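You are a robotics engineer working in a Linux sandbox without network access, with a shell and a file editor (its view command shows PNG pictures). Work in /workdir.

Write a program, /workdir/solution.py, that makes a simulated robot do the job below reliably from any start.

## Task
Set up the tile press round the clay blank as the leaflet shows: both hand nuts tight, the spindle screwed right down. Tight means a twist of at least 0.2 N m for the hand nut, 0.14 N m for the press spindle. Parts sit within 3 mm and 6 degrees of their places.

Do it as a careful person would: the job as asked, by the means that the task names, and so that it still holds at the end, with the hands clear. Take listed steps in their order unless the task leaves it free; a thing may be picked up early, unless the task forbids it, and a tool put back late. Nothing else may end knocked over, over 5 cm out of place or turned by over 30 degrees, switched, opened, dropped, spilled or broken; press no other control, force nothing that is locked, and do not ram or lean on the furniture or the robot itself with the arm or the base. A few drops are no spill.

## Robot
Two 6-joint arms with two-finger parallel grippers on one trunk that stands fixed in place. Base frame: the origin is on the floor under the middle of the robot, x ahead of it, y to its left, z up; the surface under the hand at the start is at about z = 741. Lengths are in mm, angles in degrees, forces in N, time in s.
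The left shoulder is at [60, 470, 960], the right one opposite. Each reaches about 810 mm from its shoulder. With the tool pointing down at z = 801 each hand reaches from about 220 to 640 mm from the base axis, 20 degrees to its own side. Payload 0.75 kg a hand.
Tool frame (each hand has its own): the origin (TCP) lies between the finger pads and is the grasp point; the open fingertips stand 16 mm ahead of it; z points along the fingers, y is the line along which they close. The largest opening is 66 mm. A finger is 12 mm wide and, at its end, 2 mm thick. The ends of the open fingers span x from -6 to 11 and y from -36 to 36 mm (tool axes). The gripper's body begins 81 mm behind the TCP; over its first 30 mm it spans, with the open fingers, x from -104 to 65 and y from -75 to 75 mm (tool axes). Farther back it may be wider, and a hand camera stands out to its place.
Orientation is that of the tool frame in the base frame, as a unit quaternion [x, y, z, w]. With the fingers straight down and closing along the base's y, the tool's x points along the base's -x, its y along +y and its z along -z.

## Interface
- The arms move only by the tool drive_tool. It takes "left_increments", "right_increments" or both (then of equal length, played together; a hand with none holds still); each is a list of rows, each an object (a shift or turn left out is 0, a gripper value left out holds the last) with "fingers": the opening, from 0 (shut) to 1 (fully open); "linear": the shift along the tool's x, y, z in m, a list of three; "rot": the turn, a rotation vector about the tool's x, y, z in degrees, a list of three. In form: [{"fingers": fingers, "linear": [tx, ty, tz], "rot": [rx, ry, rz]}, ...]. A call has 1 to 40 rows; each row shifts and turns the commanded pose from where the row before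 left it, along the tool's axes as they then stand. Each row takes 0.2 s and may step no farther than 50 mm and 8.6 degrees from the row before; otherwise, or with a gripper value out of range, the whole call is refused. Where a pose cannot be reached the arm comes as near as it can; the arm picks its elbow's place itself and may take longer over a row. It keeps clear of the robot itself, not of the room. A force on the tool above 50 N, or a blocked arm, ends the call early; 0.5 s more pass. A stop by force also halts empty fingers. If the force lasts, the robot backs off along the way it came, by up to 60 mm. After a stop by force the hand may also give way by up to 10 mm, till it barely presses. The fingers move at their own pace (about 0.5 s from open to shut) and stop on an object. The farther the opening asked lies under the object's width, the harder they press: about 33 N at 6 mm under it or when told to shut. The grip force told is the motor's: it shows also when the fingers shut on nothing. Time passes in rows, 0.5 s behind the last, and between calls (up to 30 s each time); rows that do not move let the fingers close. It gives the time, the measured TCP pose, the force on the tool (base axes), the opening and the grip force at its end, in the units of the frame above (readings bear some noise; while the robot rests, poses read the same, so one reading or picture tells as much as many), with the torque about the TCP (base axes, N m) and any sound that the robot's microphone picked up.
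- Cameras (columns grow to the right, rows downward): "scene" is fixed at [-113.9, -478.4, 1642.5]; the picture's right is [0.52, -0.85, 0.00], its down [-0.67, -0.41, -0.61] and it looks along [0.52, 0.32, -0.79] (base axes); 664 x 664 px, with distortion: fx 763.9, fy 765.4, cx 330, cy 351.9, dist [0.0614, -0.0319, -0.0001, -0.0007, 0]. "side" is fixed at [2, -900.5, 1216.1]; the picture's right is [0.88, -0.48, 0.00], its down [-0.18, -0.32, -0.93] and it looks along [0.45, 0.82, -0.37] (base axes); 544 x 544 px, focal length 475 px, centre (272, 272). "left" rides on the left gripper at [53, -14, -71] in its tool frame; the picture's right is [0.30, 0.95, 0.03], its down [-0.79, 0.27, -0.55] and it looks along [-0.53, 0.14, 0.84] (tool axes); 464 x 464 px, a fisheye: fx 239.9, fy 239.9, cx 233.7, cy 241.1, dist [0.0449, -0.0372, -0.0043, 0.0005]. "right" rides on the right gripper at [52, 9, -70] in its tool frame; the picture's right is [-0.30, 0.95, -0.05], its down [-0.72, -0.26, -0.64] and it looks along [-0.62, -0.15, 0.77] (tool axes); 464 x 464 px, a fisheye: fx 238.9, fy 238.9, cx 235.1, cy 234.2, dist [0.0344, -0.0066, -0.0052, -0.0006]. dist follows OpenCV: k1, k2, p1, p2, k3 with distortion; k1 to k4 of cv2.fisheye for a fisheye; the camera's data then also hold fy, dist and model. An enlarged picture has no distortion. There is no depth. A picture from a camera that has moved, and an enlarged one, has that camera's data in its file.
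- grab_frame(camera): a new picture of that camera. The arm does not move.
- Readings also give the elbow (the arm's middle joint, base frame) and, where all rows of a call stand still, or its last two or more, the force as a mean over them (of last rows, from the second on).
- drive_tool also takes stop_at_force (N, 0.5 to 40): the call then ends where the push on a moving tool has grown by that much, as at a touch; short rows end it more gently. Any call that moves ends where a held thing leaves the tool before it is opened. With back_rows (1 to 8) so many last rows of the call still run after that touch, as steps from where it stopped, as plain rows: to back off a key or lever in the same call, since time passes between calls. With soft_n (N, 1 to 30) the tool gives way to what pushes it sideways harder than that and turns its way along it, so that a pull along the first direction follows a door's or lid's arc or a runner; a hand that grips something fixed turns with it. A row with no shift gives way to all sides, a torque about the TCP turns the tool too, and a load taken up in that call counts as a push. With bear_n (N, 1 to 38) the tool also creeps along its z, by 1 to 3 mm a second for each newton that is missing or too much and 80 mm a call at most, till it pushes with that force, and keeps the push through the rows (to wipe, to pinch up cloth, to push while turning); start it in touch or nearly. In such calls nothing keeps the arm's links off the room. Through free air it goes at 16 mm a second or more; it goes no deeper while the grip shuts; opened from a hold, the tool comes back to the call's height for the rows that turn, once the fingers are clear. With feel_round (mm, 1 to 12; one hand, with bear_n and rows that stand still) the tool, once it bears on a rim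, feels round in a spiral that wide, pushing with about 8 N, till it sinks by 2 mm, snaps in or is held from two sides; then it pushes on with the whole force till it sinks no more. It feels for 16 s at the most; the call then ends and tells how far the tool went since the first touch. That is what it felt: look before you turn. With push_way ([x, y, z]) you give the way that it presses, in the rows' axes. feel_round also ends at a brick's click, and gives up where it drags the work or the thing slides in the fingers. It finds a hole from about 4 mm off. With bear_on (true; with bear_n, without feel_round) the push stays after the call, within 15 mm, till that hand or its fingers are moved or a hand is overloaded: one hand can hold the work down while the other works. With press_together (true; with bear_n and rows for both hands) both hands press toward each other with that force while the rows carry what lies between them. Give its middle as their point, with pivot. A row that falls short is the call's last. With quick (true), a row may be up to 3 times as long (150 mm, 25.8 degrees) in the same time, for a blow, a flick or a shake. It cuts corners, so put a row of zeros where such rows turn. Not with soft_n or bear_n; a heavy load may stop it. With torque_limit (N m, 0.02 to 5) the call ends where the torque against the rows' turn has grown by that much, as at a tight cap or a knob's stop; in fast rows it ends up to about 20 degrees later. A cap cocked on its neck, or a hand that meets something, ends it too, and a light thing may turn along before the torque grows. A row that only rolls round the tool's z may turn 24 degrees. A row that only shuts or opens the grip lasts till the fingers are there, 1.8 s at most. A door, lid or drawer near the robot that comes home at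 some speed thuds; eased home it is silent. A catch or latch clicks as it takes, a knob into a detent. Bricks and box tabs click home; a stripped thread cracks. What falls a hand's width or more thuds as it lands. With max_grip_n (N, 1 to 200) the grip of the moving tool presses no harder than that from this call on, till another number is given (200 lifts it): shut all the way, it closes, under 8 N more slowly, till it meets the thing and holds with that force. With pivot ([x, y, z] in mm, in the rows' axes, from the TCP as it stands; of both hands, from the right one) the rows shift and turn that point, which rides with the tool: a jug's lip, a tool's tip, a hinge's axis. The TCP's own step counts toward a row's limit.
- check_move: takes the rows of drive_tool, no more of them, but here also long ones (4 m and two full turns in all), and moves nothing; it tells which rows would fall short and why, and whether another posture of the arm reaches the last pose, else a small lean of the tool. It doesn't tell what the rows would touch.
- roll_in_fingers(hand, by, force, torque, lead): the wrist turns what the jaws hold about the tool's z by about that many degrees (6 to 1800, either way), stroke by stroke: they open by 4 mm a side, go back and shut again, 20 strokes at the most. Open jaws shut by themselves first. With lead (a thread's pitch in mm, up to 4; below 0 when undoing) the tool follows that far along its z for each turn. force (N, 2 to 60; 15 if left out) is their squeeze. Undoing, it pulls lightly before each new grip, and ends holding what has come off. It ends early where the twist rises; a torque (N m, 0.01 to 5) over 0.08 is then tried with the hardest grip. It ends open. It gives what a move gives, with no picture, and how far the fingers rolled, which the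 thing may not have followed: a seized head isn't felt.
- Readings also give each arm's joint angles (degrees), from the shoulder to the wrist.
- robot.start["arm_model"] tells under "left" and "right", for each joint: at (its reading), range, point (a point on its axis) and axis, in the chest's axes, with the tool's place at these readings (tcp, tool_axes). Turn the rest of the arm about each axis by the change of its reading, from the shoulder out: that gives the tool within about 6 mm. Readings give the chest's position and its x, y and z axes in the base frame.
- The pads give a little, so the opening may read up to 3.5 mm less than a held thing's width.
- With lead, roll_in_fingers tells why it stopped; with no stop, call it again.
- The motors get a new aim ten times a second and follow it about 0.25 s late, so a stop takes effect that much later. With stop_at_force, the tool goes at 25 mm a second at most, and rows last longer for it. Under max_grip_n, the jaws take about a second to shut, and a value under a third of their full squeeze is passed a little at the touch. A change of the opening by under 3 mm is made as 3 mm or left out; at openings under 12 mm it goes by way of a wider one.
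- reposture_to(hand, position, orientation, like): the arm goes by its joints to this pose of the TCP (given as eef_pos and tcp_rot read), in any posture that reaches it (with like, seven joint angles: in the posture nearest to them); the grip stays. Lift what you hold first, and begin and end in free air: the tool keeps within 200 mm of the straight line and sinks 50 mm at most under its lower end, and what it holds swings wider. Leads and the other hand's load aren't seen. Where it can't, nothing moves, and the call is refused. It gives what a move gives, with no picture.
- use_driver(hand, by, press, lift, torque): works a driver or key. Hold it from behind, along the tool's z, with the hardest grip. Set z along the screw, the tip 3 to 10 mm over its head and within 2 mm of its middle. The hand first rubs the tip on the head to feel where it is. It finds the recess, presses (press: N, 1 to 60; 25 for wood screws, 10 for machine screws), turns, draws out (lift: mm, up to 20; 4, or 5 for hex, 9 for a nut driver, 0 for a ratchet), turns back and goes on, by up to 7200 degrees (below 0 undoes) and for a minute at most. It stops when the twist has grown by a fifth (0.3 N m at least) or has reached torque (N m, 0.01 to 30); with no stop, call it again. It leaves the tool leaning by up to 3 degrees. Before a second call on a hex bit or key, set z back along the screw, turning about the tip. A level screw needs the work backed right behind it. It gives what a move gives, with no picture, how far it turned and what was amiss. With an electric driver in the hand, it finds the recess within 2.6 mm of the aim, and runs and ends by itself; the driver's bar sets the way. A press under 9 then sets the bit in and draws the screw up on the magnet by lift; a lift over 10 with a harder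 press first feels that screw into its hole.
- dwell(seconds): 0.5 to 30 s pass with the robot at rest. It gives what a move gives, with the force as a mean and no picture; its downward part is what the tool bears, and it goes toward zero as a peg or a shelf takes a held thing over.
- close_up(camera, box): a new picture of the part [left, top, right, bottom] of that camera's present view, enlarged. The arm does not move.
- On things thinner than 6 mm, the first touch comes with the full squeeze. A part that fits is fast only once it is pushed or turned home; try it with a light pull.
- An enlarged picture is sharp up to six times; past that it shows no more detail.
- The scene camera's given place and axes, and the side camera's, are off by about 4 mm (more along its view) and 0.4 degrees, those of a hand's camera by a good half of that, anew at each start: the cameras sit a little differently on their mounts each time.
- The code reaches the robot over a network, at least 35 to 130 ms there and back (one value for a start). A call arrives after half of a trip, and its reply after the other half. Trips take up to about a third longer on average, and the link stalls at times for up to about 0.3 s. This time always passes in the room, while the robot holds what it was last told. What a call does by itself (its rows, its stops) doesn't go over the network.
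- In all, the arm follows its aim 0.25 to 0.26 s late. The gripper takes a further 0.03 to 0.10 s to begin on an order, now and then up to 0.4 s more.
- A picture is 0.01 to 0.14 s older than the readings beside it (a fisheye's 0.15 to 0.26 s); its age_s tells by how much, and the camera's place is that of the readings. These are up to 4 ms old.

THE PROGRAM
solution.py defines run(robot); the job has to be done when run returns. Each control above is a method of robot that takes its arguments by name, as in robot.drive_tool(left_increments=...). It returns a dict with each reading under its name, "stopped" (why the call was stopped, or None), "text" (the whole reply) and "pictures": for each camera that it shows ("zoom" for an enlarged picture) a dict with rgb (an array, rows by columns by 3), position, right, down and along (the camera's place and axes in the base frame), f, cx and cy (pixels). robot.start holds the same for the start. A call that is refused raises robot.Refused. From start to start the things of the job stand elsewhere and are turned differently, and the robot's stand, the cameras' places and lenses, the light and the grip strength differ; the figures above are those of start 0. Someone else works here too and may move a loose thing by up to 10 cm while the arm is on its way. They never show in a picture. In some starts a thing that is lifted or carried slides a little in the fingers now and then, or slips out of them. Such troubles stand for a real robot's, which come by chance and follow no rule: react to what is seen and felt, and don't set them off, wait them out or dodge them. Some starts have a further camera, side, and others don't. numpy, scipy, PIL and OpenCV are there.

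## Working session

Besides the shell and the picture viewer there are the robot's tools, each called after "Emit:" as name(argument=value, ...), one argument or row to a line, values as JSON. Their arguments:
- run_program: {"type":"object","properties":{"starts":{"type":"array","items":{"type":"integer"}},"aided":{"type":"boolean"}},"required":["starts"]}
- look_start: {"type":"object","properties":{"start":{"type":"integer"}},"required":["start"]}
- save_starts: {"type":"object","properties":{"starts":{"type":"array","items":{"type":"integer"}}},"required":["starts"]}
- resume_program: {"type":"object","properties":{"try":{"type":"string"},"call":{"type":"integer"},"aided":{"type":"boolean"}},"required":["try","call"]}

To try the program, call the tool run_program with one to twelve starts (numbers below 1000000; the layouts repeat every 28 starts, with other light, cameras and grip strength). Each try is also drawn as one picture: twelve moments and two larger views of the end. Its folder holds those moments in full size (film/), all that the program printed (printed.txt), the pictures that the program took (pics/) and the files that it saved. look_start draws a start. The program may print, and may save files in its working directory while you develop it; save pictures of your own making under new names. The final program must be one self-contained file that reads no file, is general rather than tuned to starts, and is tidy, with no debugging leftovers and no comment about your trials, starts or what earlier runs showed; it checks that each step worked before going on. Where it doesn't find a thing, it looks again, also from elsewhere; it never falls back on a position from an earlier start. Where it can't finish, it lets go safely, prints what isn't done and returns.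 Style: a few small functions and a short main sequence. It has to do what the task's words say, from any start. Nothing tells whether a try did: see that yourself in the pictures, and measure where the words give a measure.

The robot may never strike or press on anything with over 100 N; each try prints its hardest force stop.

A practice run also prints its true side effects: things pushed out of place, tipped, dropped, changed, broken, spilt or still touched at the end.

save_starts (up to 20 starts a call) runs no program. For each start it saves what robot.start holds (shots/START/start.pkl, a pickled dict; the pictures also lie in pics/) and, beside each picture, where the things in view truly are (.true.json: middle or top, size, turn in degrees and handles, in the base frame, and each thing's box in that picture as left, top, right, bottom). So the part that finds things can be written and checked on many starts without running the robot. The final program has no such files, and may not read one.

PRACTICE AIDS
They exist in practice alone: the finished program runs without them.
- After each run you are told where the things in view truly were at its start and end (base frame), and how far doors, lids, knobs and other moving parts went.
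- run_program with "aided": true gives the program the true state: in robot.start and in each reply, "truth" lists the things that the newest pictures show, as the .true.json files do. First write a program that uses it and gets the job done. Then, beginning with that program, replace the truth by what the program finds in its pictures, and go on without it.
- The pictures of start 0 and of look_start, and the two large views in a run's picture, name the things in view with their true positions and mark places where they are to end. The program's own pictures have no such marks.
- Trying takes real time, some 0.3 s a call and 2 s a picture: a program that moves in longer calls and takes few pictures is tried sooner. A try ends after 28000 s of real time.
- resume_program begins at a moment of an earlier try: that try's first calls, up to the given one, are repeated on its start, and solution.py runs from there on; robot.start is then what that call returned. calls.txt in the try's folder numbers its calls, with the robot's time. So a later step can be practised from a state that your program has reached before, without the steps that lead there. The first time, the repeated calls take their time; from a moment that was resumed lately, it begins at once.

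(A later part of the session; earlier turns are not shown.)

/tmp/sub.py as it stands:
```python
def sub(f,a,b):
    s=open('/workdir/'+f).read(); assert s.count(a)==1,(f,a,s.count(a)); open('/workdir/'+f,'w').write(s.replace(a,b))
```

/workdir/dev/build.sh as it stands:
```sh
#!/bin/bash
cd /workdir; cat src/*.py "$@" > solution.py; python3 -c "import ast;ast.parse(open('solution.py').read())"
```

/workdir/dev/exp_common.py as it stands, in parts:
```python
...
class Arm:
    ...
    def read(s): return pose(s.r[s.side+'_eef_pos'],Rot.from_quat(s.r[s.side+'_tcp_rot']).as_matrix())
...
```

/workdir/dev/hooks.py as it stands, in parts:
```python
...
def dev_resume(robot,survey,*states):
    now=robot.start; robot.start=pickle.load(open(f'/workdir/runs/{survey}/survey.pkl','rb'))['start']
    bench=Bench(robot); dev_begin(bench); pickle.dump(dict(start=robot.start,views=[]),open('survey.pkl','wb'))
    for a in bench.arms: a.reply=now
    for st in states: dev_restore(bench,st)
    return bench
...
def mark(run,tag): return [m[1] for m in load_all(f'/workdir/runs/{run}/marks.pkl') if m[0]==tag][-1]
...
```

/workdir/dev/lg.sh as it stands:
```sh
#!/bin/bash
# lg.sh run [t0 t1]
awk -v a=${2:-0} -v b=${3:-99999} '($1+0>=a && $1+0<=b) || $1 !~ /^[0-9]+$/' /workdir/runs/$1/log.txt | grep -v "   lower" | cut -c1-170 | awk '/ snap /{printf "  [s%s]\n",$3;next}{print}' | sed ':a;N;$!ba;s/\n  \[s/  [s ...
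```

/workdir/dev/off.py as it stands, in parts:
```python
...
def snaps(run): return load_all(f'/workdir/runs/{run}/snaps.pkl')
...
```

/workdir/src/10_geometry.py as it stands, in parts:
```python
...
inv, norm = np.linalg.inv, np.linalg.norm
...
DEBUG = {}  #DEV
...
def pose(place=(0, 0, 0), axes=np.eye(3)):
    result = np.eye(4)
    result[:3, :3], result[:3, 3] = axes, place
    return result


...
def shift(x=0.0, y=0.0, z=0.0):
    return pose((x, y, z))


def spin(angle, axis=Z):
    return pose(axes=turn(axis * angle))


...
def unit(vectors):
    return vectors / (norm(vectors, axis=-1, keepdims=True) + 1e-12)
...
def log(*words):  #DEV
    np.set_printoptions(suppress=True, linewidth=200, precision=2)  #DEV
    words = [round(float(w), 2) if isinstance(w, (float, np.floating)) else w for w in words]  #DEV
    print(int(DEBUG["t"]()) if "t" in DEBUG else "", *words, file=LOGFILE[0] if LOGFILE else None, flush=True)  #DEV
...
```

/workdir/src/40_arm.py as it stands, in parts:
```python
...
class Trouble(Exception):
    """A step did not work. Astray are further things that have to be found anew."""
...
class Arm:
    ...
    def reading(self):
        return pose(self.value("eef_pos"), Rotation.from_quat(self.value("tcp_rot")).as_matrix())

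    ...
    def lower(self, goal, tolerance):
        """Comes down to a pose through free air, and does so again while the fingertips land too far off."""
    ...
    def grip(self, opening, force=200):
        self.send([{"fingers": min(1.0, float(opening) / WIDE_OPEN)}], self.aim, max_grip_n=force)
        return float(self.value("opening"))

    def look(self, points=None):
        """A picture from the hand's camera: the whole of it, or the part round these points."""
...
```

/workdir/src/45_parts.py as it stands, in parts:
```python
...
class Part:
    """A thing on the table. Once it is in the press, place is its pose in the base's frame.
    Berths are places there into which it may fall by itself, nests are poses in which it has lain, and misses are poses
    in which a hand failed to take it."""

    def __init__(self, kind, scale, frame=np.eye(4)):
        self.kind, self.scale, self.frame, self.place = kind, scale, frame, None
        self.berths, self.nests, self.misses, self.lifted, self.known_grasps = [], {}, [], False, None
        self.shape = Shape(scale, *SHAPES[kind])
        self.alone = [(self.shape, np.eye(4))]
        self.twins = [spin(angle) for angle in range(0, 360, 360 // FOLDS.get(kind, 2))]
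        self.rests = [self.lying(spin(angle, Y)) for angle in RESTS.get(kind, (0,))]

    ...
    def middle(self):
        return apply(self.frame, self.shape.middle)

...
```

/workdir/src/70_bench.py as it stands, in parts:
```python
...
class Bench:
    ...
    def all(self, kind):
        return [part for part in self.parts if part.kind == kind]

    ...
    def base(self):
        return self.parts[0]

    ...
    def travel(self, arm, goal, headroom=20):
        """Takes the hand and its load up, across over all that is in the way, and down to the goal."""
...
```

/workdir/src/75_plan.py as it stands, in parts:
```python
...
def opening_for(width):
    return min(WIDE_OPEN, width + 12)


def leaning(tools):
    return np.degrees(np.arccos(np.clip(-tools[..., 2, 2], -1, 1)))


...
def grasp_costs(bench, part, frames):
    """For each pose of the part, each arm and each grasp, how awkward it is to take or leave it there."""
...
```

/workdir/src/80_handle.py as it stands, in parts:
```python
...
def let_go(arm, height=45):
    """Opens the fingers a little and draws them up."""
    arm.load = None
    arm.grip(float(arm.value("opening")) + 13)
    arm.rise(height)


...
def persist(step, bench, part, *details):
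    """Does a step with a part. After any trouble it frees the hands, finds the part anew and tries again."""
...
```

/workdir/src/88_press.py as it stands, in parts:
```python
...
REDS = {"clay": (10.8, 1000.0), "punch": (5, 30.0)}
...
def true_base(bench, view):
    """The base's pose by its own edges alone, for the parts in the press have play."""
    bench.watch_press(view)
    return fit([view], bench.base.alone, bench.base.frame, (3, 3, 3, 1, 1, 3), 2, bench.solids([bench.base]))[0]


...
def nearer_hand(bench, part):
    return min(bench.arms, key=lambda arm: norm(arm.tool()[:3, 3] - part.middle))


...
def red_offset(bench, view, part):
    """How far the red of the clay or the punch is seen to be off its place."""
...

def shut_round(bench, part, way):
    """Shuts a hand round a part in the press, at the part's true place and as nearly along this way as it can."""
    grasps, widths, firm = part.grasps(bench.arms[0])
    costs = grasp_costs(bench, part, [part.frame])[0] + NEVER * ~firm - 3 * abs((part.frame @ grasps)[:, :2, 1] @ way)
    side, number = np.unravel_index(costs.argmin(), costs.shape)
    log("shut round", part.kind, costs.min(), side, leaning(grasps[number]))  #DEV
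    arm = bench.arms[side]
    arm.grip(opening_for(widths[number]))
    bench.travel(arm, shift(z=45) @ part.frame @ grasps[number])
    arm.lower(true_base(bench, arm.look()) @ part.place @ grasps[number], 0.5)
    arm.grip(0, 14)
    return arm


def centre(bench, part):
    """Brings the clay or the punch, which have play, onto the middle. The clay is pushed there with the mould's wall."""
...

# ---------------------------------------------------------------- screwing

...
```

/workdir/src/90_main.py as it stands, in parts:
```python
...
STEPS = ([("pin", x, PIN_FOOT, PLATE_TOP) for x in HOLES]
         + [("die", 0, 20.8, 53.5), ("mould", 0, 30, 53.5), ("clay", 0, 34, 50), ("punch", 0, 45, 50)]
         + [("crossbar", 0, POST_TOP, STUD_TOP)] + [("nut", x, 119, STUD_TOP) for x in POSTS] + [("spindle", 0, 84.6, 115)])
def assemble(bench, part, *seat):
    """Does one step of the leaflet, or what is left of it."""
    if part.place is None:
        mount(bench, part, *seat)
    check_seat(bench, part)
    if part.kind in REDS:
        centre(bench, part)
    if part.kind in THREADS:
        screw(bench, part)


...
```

```bash
cd /workdir && cat src/70_bench.py src/80_handle.py
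```

```text
# ---------------------------------------------------------------- the workbench

# Where the left hand looks from: place, turn about the upright, lean about x and y. The right hand mirrors it.
LOOKOUTS = [(330, 300, 990, 0, 0, 0), (520, 320, 990, 40, 0, -12), (500, 200, 960, -150, 0, 0), (520, 40, 980, -70, -18, -18),
            (400, 90, 940, -90, 0, 0), (300, 40, 980, 30, -15, 12), (400, 200, 930, 100, 10, -18)]
LOOSE = ["base", "crossbar", "punch", "mould", "pin holder", "clay", "spindle holder", "die", "nut", "nut", "spindle"]
SURE = 0.38
STAND_FRONT, STAND_TOP = 180, 835


def lookouts(arm, twist=0):
    for x, y, z, yaw, roll, pitch in LOOKOUTS:
        yield pose((x, y * arm.sign, z), turn((roll * arm.sign, pitch, 0))) @ spin(yaw * arm.sign + twist) @ DOWN


def around(points, margin):
    return (points[::5, None] + box(*[(-margin, margin)] * 2, [0])).reshape(-1, 3)


def members_of(group):
    """The shapes of a group of parts, each with its pose from the leading one."""
    return [(part.shape, inv(group[0].frame) @ part.frame) for part in group]


class Bench:
    """All that is known of the table and the things on it."""

    def __init__(self, robot):
        self.robot, self.arms = robot, [Arm(robot, side) for side in ("left", "right")]
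        self.parts, self.table, self.scale, self.chance = [], NOMINAL_TABLE, 0.96, np.random.default_rng(0)
        self.area, self.clutter = np.ones(GROUND.shape[:2], bool), np.full(GROUND.shape[:2], 135, np.float32)

    def all(self, kind):
        return [part for part in self.parts if part.kind == kind]

    @property
    def base(self):
        return self.parts[0]

    def stand(self, margin):
        """A map of how high the robot's own stand rises over the table."""
        return np.float32((STAND_TOP + margin - self.table) * (GROUND[..., 0] < STAND_FRONT + margin))

    def heights(self, skip=(), below=np.inf):
        """A map of how high things stand over the table."""
        result = np.maximum(self.clutter, self.stand(0))
        for part in self.parts:
            for piece in part.shape.pieces if part not in skip else []:
                corners = apply(part.frame, piece)
                height = np.float32(corners[:, 2].max() - self.table)
                result = np.maximum(result, footprint(corners) * height * (height < below))
        return result

    def reach(self):
        """A map of where a hand can get to."""
        return np.any([disc(arm.shoulder, 790) for arm in self.arms], 0)

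    def solids(self, skip=()):
        return [solid for part in self.parts if part not in skip for solid in part.solids]

    def travel(self, arm, goal, headroom=20):
        """Takes the hand and its load up, across over all that is in the way, and down to the goal."""
        other = self.arms[arm is self.arms[0]]
        if norm(gap(goal, arm.rest_pose())) > 1 and norm(gap(other.rest_pose(), other.tool())[:3]) > 40:
            self.travel(other, other.rest_pose())
        points = arm.hand_points(float(arm.value("opening")))
        if arm.load:
            points = np.r_[points, apply(arm.hold, arm.load.shape.points)]
        start, goal = arm.tool(), arm.within_reach(goal)
        route, heights = arm.route(start, goal), grown(self.heights([arm.load]), 24) + self.table + headroom
        levels = np.array([f[2, 3] + (heights[cells(apply(f, points))] - apply(f, points)[:, 2]).max() for f in route])
        levels[[0, -1]] = np.maximum(levels[[0, -1]], (start[2, 3], goal[2, 3]))
        steps = np.maximum(abs(np.subtract.outer(*[np.arange(len(route))] * 2)) - 1, 0)
        levels = (levels - 16 * steps).max(1)
        levels = np.minimum(np.maximum.accumulate(levels), np.maximum.accumulate(levels[::-1])[::-1])
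        route = [shift(z=z - frame[2, 3]) @ frame for z, frame in zip(levels, route)]
        arm.go(straight(start, route[0], 22) + route[1:] + straight(route[-1], goal, 18))

    def tour(self, twist=0):
        """Pictures of the whole table from both hands."""
        views = []
        for arm in self.arms:
            for frame in lookouts(arm, twist):
                if arm.leeway(frame) > 0:
                    self.travel(arm, frame)
                    views.append(arm.look())
                    arm.calibrated = arm.calibrated or calibrate_camera(arm.look(apply(arm.tool(), FINGERTIPS)))
        DEBUG.get("tour", lambda v: None)(views)  #DEV
        return views

    def survey(self):
        """Calibrates the arms and finds all things, with further tours till all are found."""
        views = []
        for twist, least in ((0, SURE), (60, 0.85 * SURE), (-60, 0.65 * SURE)):
            views += self.tour(twist)
            self.table = calibrate_arms(self.arms, views)
            top = top_view(views, self.table)
            self.area = table_area(top)
            for _ in range(3):
                self.scale, self.table = measure_scale(self.find_all(LOOSE[:2], views, 0), views)
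            found = self.find_all(LOOSE, views, least)
            if sum(part.kind != "spindle holder" for part in found) == len(LOOSE) - 1:
                return self.take_stock(found, top)
        raise Trouble("not all parts of the press were found")

    def find_all(self, kinds, views, least):
        """Those of these things that the views show."""
        found, area = [], grown(self.area, 4) & self.reach()
        for kind in kinds:
            part = Part(kind, self.scale)
            sightings = [detect(part, rest, views, self.table, area, found) for rest in part.likely_rests()]
            part.frame, score = best_of(sightings, 0.08)
            log("found", kind, score)  #DEV
            found += [part] * bool(score > least)
        return found

    def take_stock(self, found, top):
        """Notes the parts, the pins in their holder, and whatever else lies on the table."""
        self.parts = found
        holder = self.all("pin holder")[0]
        self.parts += [Part("pin", self.scale, holder.frame @ pose(self.scale * place)) for place in PINS_IN_HOLDER]
        strange = self.area & ((abs(top[..., 1:]).max(2) > 0.16) | (top[..., 0] < -1.0))
        for part in self.parts:
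            strange &= ~grown(footprint(part.points), 22)
        strange = ~grown(~grown(~grown(~strange, 8), 60), 50)
        self.clutter = np.float32(50 * strange)

    def group(self, part):
        """The parts that are fitted to a picture as one with this one, the leading one first."""
        if part is self.base or part.place is not None:
            return [self.base] + [other for other in self.parts if other.place is not None]
        rack = self.all("pin holder") + [pin for pin in self.all("pin") if "taken from" not in pin.nests]
        return rack if part in rack else [part]

    def locate(self, view, part, reach=12):
        """Brings the pose of a part on the table, and of those that go with it, up to date. Tells how sure it is."""
        group = self.group(part)
        if view.arm.load:
            view.arm.load.frame = view.tool @ view.arm.hold
        lead, members, blockers = group[0], members_of(group), self.solids(group)
        guesses = [lead.frame] + ([settle_on_table(lead, [view], lead.frame, reach, blockers)[0]] if reach else [])
        slack = (10, 10, 0.6 if view.arm.load else 3, 0.3, 0.3, 10)
        frame, score = best_of([fit([view], members, levelled(guess), slack, 2.5, blockers) for guess in guesses], 0.03)
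        if lead.kind == "pin":
            score *= 1.5
        elif len(group) == 1:
            depths = [pose(step * unit(lead.middle - view.eye)) @ frame for step in (-12, -7, 7, 12)]
            frame, score = best_of([(frame, score)] + [fit([view], members, guess, slack, 2.5, blockers) for guess in depths], 0.09)
        log("locate", part.kind, score, gap(frame, lead.frame))  #DEV
        snap("locate " + part.kind, view, (members, frame, blockers))  #DEV
        if score > SURE:
            for other, (_, local) in zip(group, members):
                other.frame = frame @ local
        return score

    def watch_press(self, view, reach=12):
        if self.locate(view, self.base, reach) < 0.75 * SURE:
            raise Trouble("the press is not where it was", self.base)

    def overlook(self, point):
        """Two pictures of the surroundings of a point, from the nearer hand."""
        arm, views = self.arms[bool(point[1] < 0)], []
        way = (point - arm.shoulder)[:2]
        above = pose((*arm.shoulder[:2] + unit(way) * np.clip(norm(way), 300, 570), self.table + 200))
        arm.grip(WIDE_OPEN)
        for side in (-1, 1):
            self.travel(arm, above @ spin(heading(way) + 40 * side) @ spin(8, Y) @ DOWN @ shift(45))
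            views.append(arm.look())
        return views

    def seek(self, part, views, radius, unknown=()):
        """The likeliest pose of a part within this radius of where it was, and how sure it is.
        Unknown are further parts whose poses can't be relied on."""
        others = [other for other in self.parts if other not in [*self.group(part), *unknown]]
        allowed = self.area & disc(part.middle, radius) & self.reach()
        surface = self.table - grown(-self.heights(self.group(part), 45 if part.kind == "pin" else 65), 2)
        nests = [*part.nests.values(), *(self.base.frame @ berth for berth in part.berths)]
        if part.kind == "pin":
            return self.seek_pin(part, views, nests, others, surface, allowed)
        found = [detect(part, rest, views, self.table, allowed, others) for rest in part.likely_rests()]
        if part is self.base:
            found += [self.weigh(part, views, found[0][0] @ twin) for twin in part.twins]
        elif max(score for _, score in found) < 1.8 * SURE:
            found += [detect(part, rest, views, self.table, allowed, others, surface) for rest in part.likely_rests()]
        found += [(nest, 0.9 * self.weigh(part, views, nest)[1] * colour_match(part, views, nest)) for nest in nests]
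        log("search", part.kind, radius, np.array([(tilt(f), s) for f, s in found]).ravel())  #DEV
        cluttered = grown(self.clutter, 10) > 0
        return best_of([(frame, score * (0.8 if cluttered[cells(frame[:3, 3])] else 1)) for frame, score in found], 0.06)

    def seek_pin(self, pin, views, nests, others, surface, allowed):
        """The likeliest pose of a fallen pin: in a hole, on its end or lying."""
        frame, score = self.weigh(pin, views, standing_pin(pin, views[:2], surface))
        found = [(nest, 1.1 * self.weigh(pin, views, nest)[1]) for nest in nests] + [(frame, 0.85 * score)]
        found = [(frame, score * (not empty_hole(views, frame))) for frame, score in found]
        found += lying_pins(pin, views, others, surface, allowed)
        log("search", pin.kind, len(views), np.array([(tilt(f), s) for f, s in found]).ravel())  #DEV
        return best_of([(frame, score * pin.credit(frame)) for frame, score in found], 0)

    def weigh(self, part, views, frame):
        """Fits a part and those that go with it to the views, close to this pose."""
        near, blockers = facing(views, frame[:3, 3]), self.solids(self.group(part))
        return fit(near, members_of(self.group(part)), frame, (2, 2, 2, 0.5, 0.5, 10), 3, blockers) if near else (frame, 0.0)

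    def note(self, lead, frame):
        """Notes the new pose of a part, and with it those of its group."""
        alike = [frame @ twin for twin in lead.twins] if tilt(frame) < 6 else [frame]
        change = min(alike, key=lambda found: norm(gap(found, lead.frame)[3:])) @ inv(lead.frame)
        for part in self.group(lead):
            part.frame = change @ part.frame
            self.clutter *= ~grown(footprint(part.points), 30)

    def check_neighbours(self, lead, views):
        """Finds the other things again that have been moved, as far as the views show. Gives those that remain in doubt."""
        doubtful = []
        for other in dict.fromkeys(self.group(part)[0] for part in self.parts):
            unmoved = self.weigh(other, views, other.frame)[1]
            if other is not lead and 0 < unmoved < SURE and min(norm((view.eye - other.middle)[:2]) for view in views) < 280:
                frame, score = self.seek(other, views, 110, self.group(lead))
                log("neighbour", other.kind, unmoved, score, gap(frame, other.frame))  #DEV
                if score > max(1.2 * SURE, unmoved + 0.2):
                    self.note(other, frame)
                elif other is not self.base:
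                    doubtful.append(other)
        return doubtful

    def check_spot(self, part, frame):
        """Looks whether all is as it was round the pose that a part is to be moved to."""
        views, before = self.overlook(frame[:3, 3]), grown(self.heights() > 0, 6)
        DEBUG.get("searched", lambda *a: None)(self, part, views)  #DEV
        self.check_neighbours(part, views)
        if self.heights()[~before].any():
            raise Trouble(f"something has been moved where the {part.kind} is to go")

    def search(self, part):
        """Finds a part again that is not where it was thought to be: first nearby, then on the whole table."""
        lead, views = self.group(part)[0], self.overlook(part.middle)
        DEBUG.get("searched", lambda *a: None)(self, part, views)  #DEV
        for view in views:
            if part.berths and norm((view.eye - self.base.middle)[:2]) < 200:
                self.locate(view, self.base)
        frame, score = self.seek(lead, views, 170, self.check_neighbours(lead, views))
        if score < 1.3 * SURE:
            views += self.tour()
            DEBUG.get("searched", lambda *a: None)(self, part, views)  #DEV
            frame, score = best_of([(frame, score), self.seek(lead, views, 2000, self.check_neighbours(lead, views))], 0.08)
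        if score < 0.8 * SURE:
            raise Lost(f"the {part.kind} is not to be found lying so that it can be used")
        snap("search", views[0], (lead.alone, frame, []))  #DEV
        self.note(lead, frame)
        if frame is lead.nests.get("taken from"):
            del lead.nests["taken from"]


# ---------------------------------------------------------------- taking and leaving things

def reach_for(bench, arm, part, grasp, opening):
    """Brings the open fingers round a part, watching it on the way."""
    arm.grip(opening)
    before = part.middle
    bench.travel(arm, shift(z=part.points[:, 2].max() - apply(part.frame @ grasp, TIP[:3, 3])[2] + 35) @ part.frame @ grasp)
    if bench.locate(arm.look(), part) < SURE or norm(part.middle - before) > 14:
        raise Trouble(f"the {part.kind} is not where it was")
    for height, tolerance in ((part.points[:, 2].max() - apply(part.frame @ grasp, TIP[:3, 3])[2] + 8, 3.0), (0, 1.5)):
        arm.lower(shift(z=height) @ part.frame @ grasp, tolerance)
        if bench.locate(arm.look(), part, 0) < 0.75 * SURE:
            raise Trouble(f"the {part.kind} has been moved")


def roomy_opening(bench, arm, part, grasp, width):
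    """How far to open for a grasp. Given room to spare, it is wider for a slim lying part, which rolls off at a touch."""
    tools, slim = np.array([part.frame @ grasp]), width < 12 and tilt(part.frame) > 30
    for extra in (12, 6):
        if slim and pose_costs(bench, arm, tools, opening_for(width + extra) + 5, crowding(bench, part))[0] < NEVER:
            return opening_for(width + extra)
    return opening_for(width)


def pick(bench, arm, part, number):
    """Takes a part with the grasp of that number, and lifts it clear."""
    grasp, width, _ = (column[number] for column in part.grasps(arm))
    part.misses.append(part.frame)
    reach_for(bench, arm, part, grasp, roomy_opening(bench, arm, part, grasp, width))
    if len(bench.group(part)) > 1:
        part.nests["taken from"] = part.frame
    log("pick", part.kind, "off", gap(part.frame @ grasp, arm.tool()))  #DEV
    if np.ptp(part.points[:, 2]) < 9:
        arm.bear(2, 1.0)
    hold = inv(arm.tool()) @ part.frame
    opening = arm.grip(0, SQUEEZE.get(part.kind, 200))
    log("gripped", opening, width, arm.value("finger_force"))  #DEV
    if not -4.5 < opening - width < 3:
        raise Trouble(f"the fingers did not get hold of the {part.kind}")
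    arm.load, arm.hold = part, shift(y=-(hold @ grasp @ TIP)[1, 3]) @ hold
    part.misses, part.lifted = [], True
    arm.rise(32, 5)


def find_in_hand(view, part, hold):
    """The pose of a held part and the share of its edges found. The farther it seems to have slid, the more clearly
    the picture has to say so."""
    pinch, axes, steps = view.tool @ TIP, view.tool[:3, :3], np.linspace(-7.7, 7.7, 23)
    local, shifts = inv(TIP) @ hold, box(steps, [0], steps + 3) @ axes.T
    fits = [fit([view], [(part.shape, local)], pinch, (0.7, 0.4, 0.3, 0.8, 0.5, 1.5), 1.2, axes=axes)]
    for angle in range(-16, 17, 4):
        guess = slide([view], part.shape, [pinch @ spin(cant, X) @ spin(angle, Y) @ local for cant in (0, -3, 3)], shifts)
        fits.append(fit([view], [(part.shape, local)], guess @ inv(local), (5, 0.5, 5, 2, 8, 2), 1.5, axes=axes))
    doubts = [0] + [0.05 + 0.009 * norm(gap(frame, pinch)) for frame, _ in fits[1:]]
    frame, score = fits[np.argmax([score - doubt for (_, score), doubt in zip(fits, doubts)])]
    log("hold", part.kind, fits[0][1], gap(inv(pinch) @ fits[0][0], np.eye(4)), score, gap(inv(pinch) @ frame, np.eye(4)))  #DEV
    snap("hold " + part.kind, view, ([(part.shape, local)], fits[0][0], []), *[([(part.shape, local)], frame, [])] * (frame is not fits[0][0]))  #DEV
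    return frame @ local, score


def measure_hold(arm):
    """Measures how the load sits in the fingers, and tells whether it was recognised there."""
    part = arm.load
    view = arm.look(None if np.ptp(part.shape.points) > 85 else around(apply(arm.tool() @ arm.hold, part.shape.points), 18))
    frame, score = find_in_hand(view, part, arm.hold)
    if view.opening < 3:
        raise Trouble(f"the {part.kind} has slipped out of the fingers")
    if score > 0.5 * SURE:
        arm.hold, part.frame = inv(view.tool) @ frame, frame
    return score > 0.5 * SURE


def let_go(arm, height=45):
    """Opens the fingers a little and draws them up."""
    arm.load = None
    arm.grip(float(arm.value("opening")) + 13)
    arm.rise(height)


def put(bench, arm, frame, sag=0.0):
    """Lays the load on the table. One that may hang lower than thought, by up to sag, is let down by touch."""
    part = arm.load
    bench.travel(arm, shift(z=25 + sag) @ frame @ inv(arm.hold), 20 + sag)
    measure_hold(arm)
    arm.lower(shift(z=9 + sag) @ frame @ inv(arm.hold), 5.0)
    if sag:
        arm.bear(3.5, sag / 13 + 1.6)
    else:
        arm.line(shift(z=-3) @ frame @ inv(arm.hold), 4)
    part.frame = frame
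    let_go(arm)
    if bench.locate(arm.look(), part) < SURE:
        raise Trouble(f"the {part.kind} did not stay where it was laid")
    part.nests["laid"] = part.frame


def shoves(bench, part):
    """The ways to push a part with the shut fingertips: how awkward each is, the arm, its first and last pose."""
    maps, points, middle = crowding(bench, part), part.points, part.middle
    height = max(points[:, 2].max() - 9, bench.table + 3)
    attitudes = np.array([spin(yaw) @ spin(lean, Y) @ DOWN @ inv(TIP) for yaw in ROUND[::3] for lean in (-35, 0, 35)])
    for angle in ROUND:
        way = turn(Z * angle)[:, 0]
        along, across, _ = ((points[points[:, 2] > height - 6] - middle) @ turn(Z * angle)).T
        start = middle + way * (along[abs(across) < 14].min(initial=0) - 14) + Z * (height - middle[2])
        tools = pose(start) @ spin(angle) @ attitudes
        blocked = (maps.mean(2) + 200 * ~bench.area)[cells(points + np.outer((15, 30, 45), way)[:, None])].mean()
        for arm in bench.arms:
            costs = sum(pose_costs(bench, arm, pose(way * step) @ tools, 0, maps) for step in (0, 20, 40, 60)) / 4
            tool = tools[costs.argmin()]
            yield costs.min() + blocked / 3 + np.ptp(points @ way) / 50, arm, tool, pose(60 * way) @ tool


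def shove(bench, part):
    """Pushes a part that no hand can take off what it leans on, off its narrow side or towards free room."""
    cost, arm, start, end = min(shoves(bench, part), key=lambda found: found[0])
    log("shove", cost, start @ TIP[:, 3], gap(end, start)[:2])  #DEV
    part.misses.append(part.frame)
    if cost < NEVER / 4:
        reach_for(bench, arm, part, inv(part.frame) @ start, 0)
        arm.line(end, 4)
        arm.rise(45)


def fetch(bench, part, goals, costs, avoid=np.False_):
    """Takes a part so that it can be brought to one of the goals. Gives the arm that holds it and the goal's number."""
    for _ in range(6):
        arm, grasp, frame, goal = next_move(bench, part, goals, costs, avoid)
        if arm is None:
            shove(bench, part)
            raise Trouble(f"no hand could bring the {part.kind} to its place")
        if apply(frame, part.shape.points)[:, 2].min() < bench.table + 2:
            bench.check_spot(part, frame)
        pick(bench, arm, part, grasp)
        if goal is not None:
            return arm, goal
        put(bench, arm, frame)
    raise Trouble(f"the {part.kind} does not come to lie as a hand needs it")


def set_aside(bench, part, avoid):
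    """Moves a part out of an area."""
    goals = free_poses(bench, part, 150, part.may_rest(), avoid)
    arm, goal = fetch(bench, part, goals, spot_costs(bench, part, goals))
    put(bench, arm, goals[goal])


def lay_down(bench, arm):
    """Lays the load on any free spot: the way it usually lies, or else with the hand upright.
    A tall part may have slid down between the fingers."""
    part = arm.load
    above = apply(arm.tool() @ arm.hold, part.shape.points)[:, 2].max() - (arm.tool() @ TIP)[2, 3]
    arm.rise(50, 5)
    for rests in (part.may_rest(), [part.lying(DOWN @ pose(axes=arm.hold[:3, :3]))]):
        frames = np.reshape(free_poses(bench, part, 400, rests), (-1, 1, 4, 4)) @ np.array(part.twins)
        tools = frames.reshape(-1, 4, 4) @ inv(arm.hold)
        costs = pose_costs(bench, arm, tools, opening_for(arm.value("opening")), crowding(bench, part))
        costs += brink_costs(bench, tools[:, :3, 3])
        if costs.min(initial=NEVER) < NEVER:
            return put(bench, arm, tools[costs.argmin()] @ arm.hold, min(above, 55) * (above > 15))


def still_holds(arm):
    """Whether the fingers, told to shut, still meet their load."""
    before = float(arm.value("opening"))
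    return before > 3 and arm.grip(0, SQUEEZE.get(arm.load.kind, 200)) > before - 3


def empty_hand(bench, arm):
    """Lays down what the hand still holds, and draws it up clear of everything."""
    for _ in range(2):
        if arm.load:
            arm.load.frame = arm.tool() @ arm.hold
        if arm.load and still_holds(arm):
            with suppress(Trouble):
                lay_down(bench, arm)
    if arm.load or arm.tool()[2, 3] < bench.table + 190:
        let_go(arm, max(10, bench.table + 200 - arm.tool()[2, 3]))


def persist(step, bench, part, *details):
    """Does a step with a part. After any trouble it frees the hands, finds the part anew and tries again."""
    astray = []
    for _ in range(10):
        try:
            for thing in dict.fromkeys(astray):
                for arm in bench.arms:
                    empty_hand(bench, arm)
                bench.search(thing)
            return step(bench, part, *details)
        except Trouble as trouble:
            print(f"Trying again, as {trouble}.")
            log("TROUBLE", trouble)  #DEV
            DEBUG["truth"](bench, bench.arms[0], part.kind)  #DEV
            astray = [*trouble.astray, part]
    raise Lost(f"there is no end of trouble with the {part.kind}")
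```

```bash
cd /workdir && python3 - <<'P'
import cv2,numpy as np,pickle
def load_all(path):
    out=[]
    with open(path,'rb') as f:
        try:
            while True: out.append(pickle.load(f))
        except EOFError: return out
S=load_all('runs/062_start227/snaps.pkl')
ims=[]
for s in S:
    if s['n'] in (4,7,9,12,17,22):
        im=cv2.imdecode(s['view']['pic']['rgb'],1)[...,::-1].copy()
        cv2.putText(im,str(s['n']),(5,20),0,.7,(0,255,255),2); ims.append(im)
cv2.imwrite('/tmp/a.png',np.vstack([np.hstack(ims[:3]),np.hstack(ims[3:])]))
P
```

```text
(no output)
```

View /tmp/a.png

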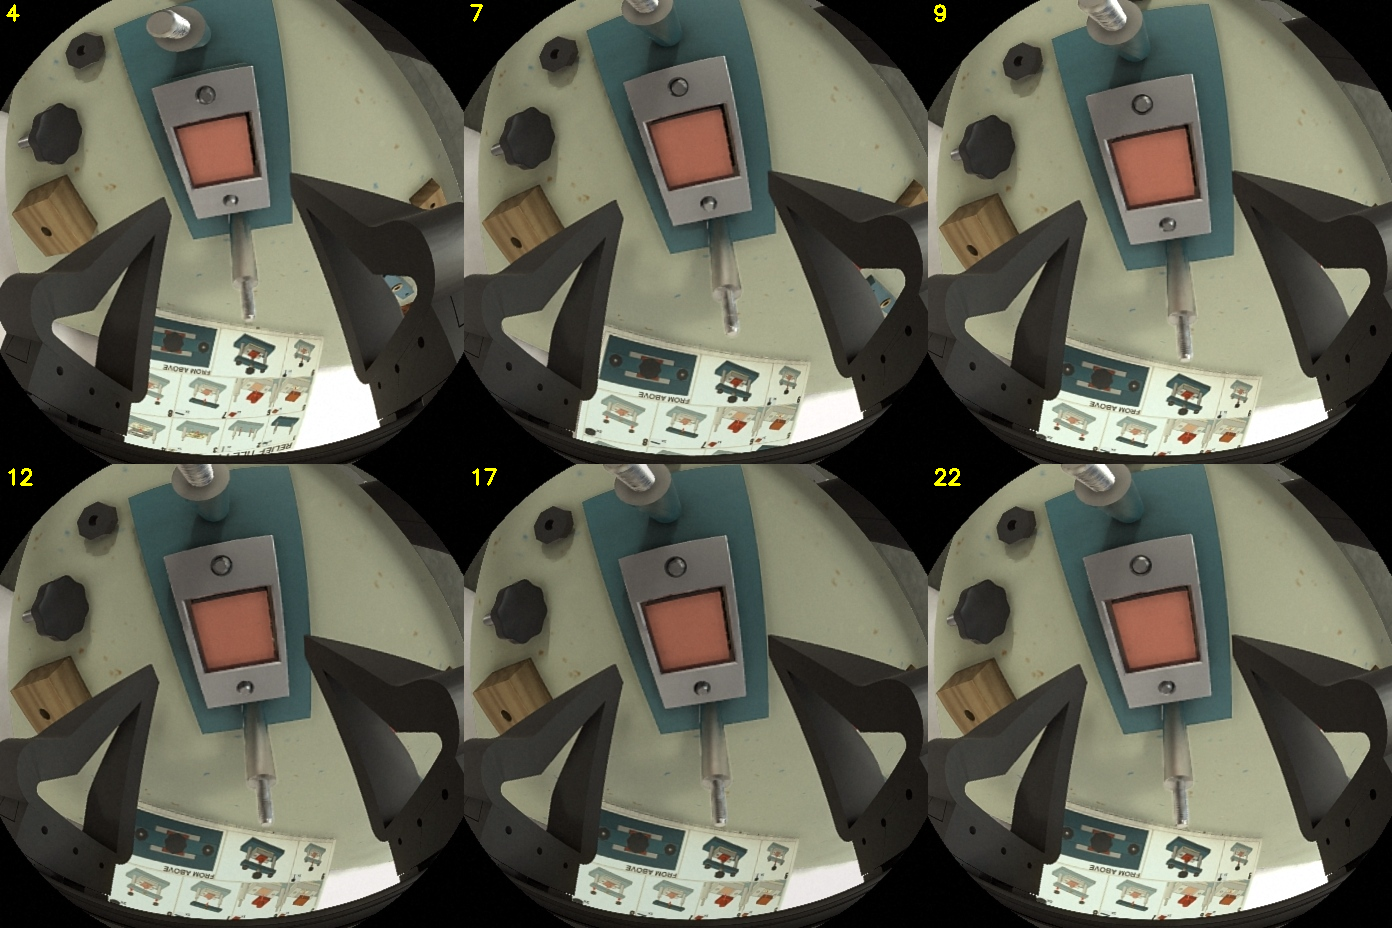

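```bash
cd /workdir && cp src/88_press.py old/88_press_mouldshove.py && python3 - <<'P'
import re
s=open('src/88_press.py').read()
a=s.index('def shut_round('); b=s.index('# ---------------------------------------------------------------- screwing')
s=s[:a]+'''def nudge(bench, punch, way, beyond):
    """Pushes the punch this way, to so far beyond the middle, by shutting a hand round it there. Gives that arm."""
    grasps, widths, _ = punch.grasps(bench.arms[0])
    costs = grasp_costs(bench, punch, [punch.frame])[0] - 3 * abs((punch.frame @ grasps)[:, :2, 1] @ way)
    side, number = np.unravel_index(costs.argmin(), costs.shape)
    log("nudge", beyond, costs.min(), side, leaning(grasps[number]), (punch.frame @ grasps[number])[:2, 1] @ way)  #DEV
    arm = bench.arms[side]
    arm.grip(opening_for(widths[number] + 2 * beyond))
    bench.travel(arm, shift(z=45) @ punch.frame @ grasps[number])
    arm.lower(shift(*beyond * way) @ true_base(bench, arm.look()) @ punch.place @ grasps[number], 0.5)
    arm.grip(0, 14)
    let_go(arm)
    DEBUG["truth"](bench, arm, "clay", "base", "mould", "die", "punch")  #DEV
    return arm


def centre_punch(bench, punch, clay):
    """Brings the punch, which has play with the mould, onto the middle. If the clay was seen off the middle, the punch
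    first takes the mould the other way, so that the mould's wall pushes the clay there."""
    arm = nearer_hand(bench, punch)
    if norm(clay.off) > 1.6:
        arm, clay.off = nudge(bench, punch, -unit(clay.off), 3.5), np.zeros(2)
    for tolerance in (1.3, 1.5, 1.8, 2.4):
        punch.off = red_offset(bench, arm.look(), punch)
        log("OFF", arm.side, punch.off)  #DEV
        if norm(punch.off) < tolerance:
            return
        arm = nudge(bench, punch, -unit(punch.off), 0)
    raise Trouble("the punch does not come onto the middle")


'''+s[b:]
open('src/88_press.py','w').write(s)
exec(open('dev/sub.py').read())
sub('src/90_main.py','''    if part.kind in REDS:
        centre(bench, part)
''','''    if part.kind == "clay":
        part.off = red_offset(bench, nearer_hand(bench, part).look(), part)
        log("CLAY OFF", part.off)  #DEV
    if part.kind == "punch":
        DEBUG["truth"](bench, nearer_hand(bench, part), "clay", "base", "mould", "die", "punch")  #DEV
        centre_punch(bench, part, *bench.all("clay"))
''')
P
cat dev/sub.py; grep -n "truth" dev/hooks.py | cut -c1-200 | tail -5; cat runs/059_start227/calls.txt | sed -n '425,470p' | cut -c1-120
```

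```text
def sub(f,a,b):
    s=open('/workdir/'+f).read(); assert s.count(a)==1,(f,a,s.count(a)); open('/workdir/'+f,'w').write(s.replace(a,b))
22:        with open('searches.pkl','ab') as f: pickle.dump(dict(part=b.parts.index(part),state=dev_state(b)|dict(area=np.packbits(b.area),clutter=np.packbits(b.clutter>0)),views=[rec(v) for v in view
37:def dev_truth(bench,arm,*names):
38:    if 'truth' not in bench.robot.start or not DEBUG.get('aided',1): return
40:    for t in r.get('truth',[]):
55:DEBUG['said']=said; DEBUG['truth']=dev_truth
425 737.5 s drive_tool
426 739.1 s drive_tool
427 740.6 s drive_tool
428 742.2 s drive_tool
429 743.8 s drive_tool
430 745.4 s drive_tool
431 746.9 s drive_tool
432 747.9 s drive_tool
433 748.9 s drive_tool
434 750.6 s drive_tool
435 751.7 s dwell
436 751.8 s grab_frame
437 753.2 s drive_tool
438 758.4 s drive_tool
439 759.5 s dwell
440 759.5 s grab_frame
441 761.2 s drive_tool
442 762.3 s dwell
443 762.3 s grab_frame
444 763.8 s drive_tool
445 765.4 s drive_tool
446 766.4 s dwell
447 766.5 s grab_frame
448 767.5 s drive_tool
449 769.5 s drive_tool
450 773.1 s drive_tool
451 774.1 s dwell
452 774.2 s close_up
453 774.5 s grab_frame
454 776.5 s drive_tool
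455 778.1 s drive_tool
456 779.7 s drive_tool
457 781.2 s drive_tool
458 782.8 s drive_tool
459 784.4 s drive_tool
460 786.9 s drive_tool
461 788.0 s dwell
462 788.0 s grab_frame
463 789.1 s drive_tool
464 790.9 s drive_tool
465 791.9 s dwell
466 792.0 s grab_frame
467 792.3 s grab_frame
468 794.5 s drive_tool
469 798.3 s drive_tool
470 802.9 s drive_tool
```

```bash
cd /workdir && grep -n "def nudge\|def centre_punch\|def shut_round\|def centre(" src/88_press.py; sed -n 10,26p src/90_main.py; grep -n "self.berths, self.nests" src/45_parts.py; grep -n "def dev_truth" -A4 dev/hooks.py | cut -c1-160
```

```text
139:def nudge(bench, punch, way, beyond):
155:def centre_punch(bench, punch, clay):

def assemble(bench, part, *seat):
    """Does one step of the leaflet, or what is left of it."""
    if part.place is None:
        mount(bench, part, *seat)
    check_seat(bench, part)
    if part.kind == "clay":
        part.off = red_offset(bench, nearer_hand(bench, part).look(), part)
        log("CLAY OFF", part.off)  #DEV
    if part.kind == "punch":
        DEBUG["truth"](bench, nearer_hand(bench, part), "clay", "base", "mould", "die", "punch")  #DEV
        centre_punch(bench, part, *bench.all("clay"))
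    if part.kind in THREADS:
        screw(bench, part)


def run(robot):
68:        self.berths, self.nests, self.misses, self.lifted, self.known_grasps = [], {}, [], False, None
37:def dev_truth(bench,arm,*names):
38-    if 'truth' not in bench.robot.start or not DEBUG.get('aided',1): return
39-    r=bench.robot.grab_frame(camera=arm.side)
40-    for t in r.get('truth',[]):
41-        if any(n in t['name'] and 'holder' not in t['name'] for n in names): log('   TRUTH',t['name'],t['centre'],t.get('yaw'),t.get('tilt'),t.get('foot_top_
```

```bash
cd /workdir && python3 - <<'P'
exec(open('dev/sub.py').read())
sub('src/45_parts.py','''    """A thing on the table. Once it is in the press, place is its pose in the base's frame.
    Berths are places there into which it may fall by itself, nests are poses in which it has lain, and misses are poses
    in which a hand failed to take it."""
''','''    """A thing on the table. Once it is in the press, place is its pose in the base's frame, and off is how far it was seen
    to be off that. Berths are places there into which it may fall by itself, nests are poses in which it has lain, and
    misses are poses in which a hand failed to take it."""
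''')
sub('src/45_parts.py','self.kind, self.scale, self.frame, self.place = kind, scale, frame, None','self.kind, self.scale, self.frame, self.place, self.off = kind, scale, frame, None, np.zeros(2)')
sub('dev/hooks.py',"if 'truth' not in bench.robot.start or not DEBUG.get('aided',1): return","if not DEBUG.get('aided','truth' in bench.robot.start): return")
P
cat > dev/x_227.py <<'P'
def run(robot):
    name='059_start227'
    T={t['name']:t for t in robot.grab_frame(camera='scene')['truth']}
    bench=dev_resume(robot,name,mark(name,'survey')); DEBUG['aided']=1
    for n,t in T.items(): log('START',n,t['centre'],t.get('yaw'))
    for a in bench.arms: a.aim=a.reading()
    bench.base.frame=shift(382,-189,bench.table)@spin(46)
    for kind,x,z,_ in STEPS[:5]:
        p=next(p for p in bench.all(kind) if p.place is None); p.nests['taken from']=p.frame
        p.place=pose(bench.scale*(X*x+Z*z)); p.frame=bench.base.frame@p.place
    for q in bench.parts: log('KNOWN',q.kind,q.middle)
    try:
        DEBUG["truth"](bench, bench.arms[1], "clay", "base", "mould", "die")
        assemble(bench,p,*STEPS[4][1:])
        persist(assemble,bench,bench.all('punch')[0],*STEPS[5][1:])
    except Exception: log(traceback.format_exc()); print(traceback.format_exc()[-400:])
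P
dev/build.sh dev/hooks.py dev/x_227.py
```

```text
(no output)
```

Emit:
resume_program(
  try="059_start227",
  call=436,
  aided=true,
)

```text
start 227: the program ran to its end; ended at 909 s after 87 calls; force stops 0; side effects: none; picture: runs/063_start227/film.png
truly, at the start (base frame, mm): press base middle [555.0, -120.0, 795.0], turned -96.0 degrees; guide pin middle [291.0, 84.0, 762.0], turned -90.0 degrees; guide pin middle [291.0, 46.0, 762.0], turned -90.0 degrees; flower die middle [529.0, 296.0, 742.0], turned 129.0 degrees; tile mould middle [525.0, 63.0, 745.0], turned 100.0 degrees; clay blank middle [443.0, 156.0, 741.0], turned 9.0 degrees; square punch middle [375.0, -147.0, 749.0], turned -99.0 degrees; press crossbar middle [345.0, -21.0, 744.0], turned 169.0 degrees; hand nut middle [373.0, -309.0, 743.0], turned -158.0 degrees; hand nut middle [292.0, -273.0, 743.0], turned 108.0 degrees; press spindle middle [456.0, -324.0, 751.0], turned -104.0 degrees; pin holder middle [291.0, 65.0, 745.0], turned -90.0 degrees; spindle holder middle [538.0, -291.0, 754.0], turned -134.0 degrees; leaflet middle [760.0, 68.0, 878.0], turned -84.0 degrees
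truly, at the end (base frame, mm): press base middle [382.0, -189.0, 795.0], turned -134.0 degrees; guide pin middle [356.0, -215.0, 765.0], turned 80.0 degrees; guide pin middle [406.0, -163.0, 765.0], turned -101.0 degrees; flower die middle [381.0, -188.0, 763.0], turned -134.0 degrees; tile mould middle [381.0, -188.0, 774.0], turned 46.0 degrees; clay blank middle [382.0, -188.0, 774.0], turned -44.0 degrees; square punch middle [381.0, -189.0, 793.0], turned 46.0 degrees; press crossbar middle [410.0, 203.0, 744.0], turned -90.0 degrees; hand nut middle [373.0, -309.0, 743.0], turned -158.0 degrees; hand nut middle [292.0, -273.0, 743.0], turned 108.0 degrees; press spindle middle [456.0, -324.0, 751.0], turned -104.0 degrees; spindle holder middle [538.0, -291.0, 754.0], turned -134.0 degrees; pin holder middle [291.0, 66.0, 745.0], turned -90.0 degrees; folded orange t-shirt middle [436.0, 509.0, 765.0]; folded orange t-shirt middle [428.0, 507.0, 745.0]; leaflet middle [760.0, 68.0, 878.0], turned -84.0 degrees
Trying again, as no hand could bring the punch to its place.
Trying again, as the punch is not where it was.
```

```bash
cd /workdir && dev/lg.sh 063_start227 | grep -E "TRUTH|OFF|nudge|START|TROUBLE|lined|seen|shove" | cut -c1-110
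```

```text
751 START press base [382.0, -189.0, 795.0] -134.0
751 START guide pin [407.0, -163.0, 765.0] -103.0
751 START flower die [383.0, -189.0, 763.0] -134.0
751 START tile mould [382.0, -190.0, 774.0] 46.0
751 START clay blank [384.0, -190.0, 774.0] -44.0
751 START square punch [395.0, 30.0, 749.0] -30.0
751 START press crossbar [410.0, 203.0, 744.0] -90.0
751 START hand nut [292.0, -273.0, 743.0] 108.0
751 START press spindle [456.0, -324.0, 751.0] -104.0
751 START spindle holder [538.0, -291.0, 754.0] -134.0
751 START pin holder [291.0, 66.0, 745.0] -90.0
751 START folded orange t-shirt [428.0, 507.0, 745.0] None
751 TRUTH press base [382.0, -189.0, 795.0] -134.0 0 [735.0, 854.0] {}
751 TRUTH flower die [383.0, -189.0, 763.0] -134.0 0 [756.0, 769.0] {}
751 TRUTH tile mould [382.0, -190.0, 774.0] 46.0 0 [765.0, 784.0] {}
751 TRUTH clay blank [384.0, -190.0, 774.0] -44.0 0 [769.0, 779.0] {}
753 CLAY OFF [ 2.68 -1.17]
753 shove 503.96 [ 393.86 -162.58 752.55 1. ] [-42.43 42.43]
753 TROUBLE no hand could bring the punch to its place
753 TRUTH square punch [395.0, 30.0, 749.0] -30.0 0 [735.0, 762.0] {}
803 TROUBLE the punch is not where it was
803 TRUTH square punch [395.0, 30.0, 749.0] -30.0 0 [735.0, 762.0] {}
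867 lined 4.76 [-1.08 -0.71 11.15 -0.2 0.01 -0.22] [-0.4 0.7 0.3]
871 seen [ 0.91 -1.18 -1.74 -0.3 -0.31 -0.38]
874 TRUTH press base [382.0, -189.0, 795.0] -134.0 0 [735.0, 854.0] {}
874 TRUTH flower die [383.0, -189.0, 763.0] -134.0 0 [756.0, 769.0] {}
874 TRUTH tile mould [382.0, -190.0, 774.0] 46.0 0 [765.0, 784.0] {}
874 TRUTH clay blank [384.0, -190.0, 774.0] -44.0 0 [769.0, 779.0] {}
874 TRUTH square punch [382.0, -190.0, 793.0] 46.0 0 [779.0, 806.0] {}
874 nudge 3.5 -2.99 1 0.0 1.0
892 TRUTH press base [382.0, -189.0, 795.0] -134.0 0 [735.0, 854.0] {}
892 TRUTH flower die [380.0, -188.0, 763.0] -134.0 0 [756.0, 769.0] {}
892 TRUTH tile mould [379.0, -189.0, 774.0] 46.0 0 [765.0, 784.0] {}
892 TRUTH clay blank [382.0, -188.0, 774.0] -44.0 0 [769.0, 779.0] {}
892 TRUTH square punch [378.0, -189.0, 793.0] 46.0 0 [779.0, 806.0] {}
893 OFF right [-3.35 -0.26]
893 nudge 0 -3.0 1 0.0 -1.0
907 TRUTH press base [382.0, -189.0, 795.0] -134.0 0 [735.0, 854.0] {}
907 TRUTH flower die [381.0, -188.0, 763.0] -134.0 0 [756.0, 769.0] {}
907 TRUTH tile mould [381.0, -188.0, 774.0] 46.0 0 [765.0, 784.0] {}
907 TRUTH clay blank [382.0, -188.0, 774.0] -44.0 0 [769.0, 779.0] {}
907 TRUTH square punch [381.0, -189.0, 793.0] 46.0 0 [779.0, 806.0] {}
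908 OFF right [-0.88 -0.2 ]
```

```bash
cd /workdir && dev/final.sh && cp solution.py old/final_064.py && df -h /workdir | tail -1
```

```text
1950 lines; longest 132
leftovers []
unused set()
undefined set()
long calibrate_arms 26
unused in visible {'blockers', 'eye'}
/dev/vda        252G   20G   62G  25% /
```

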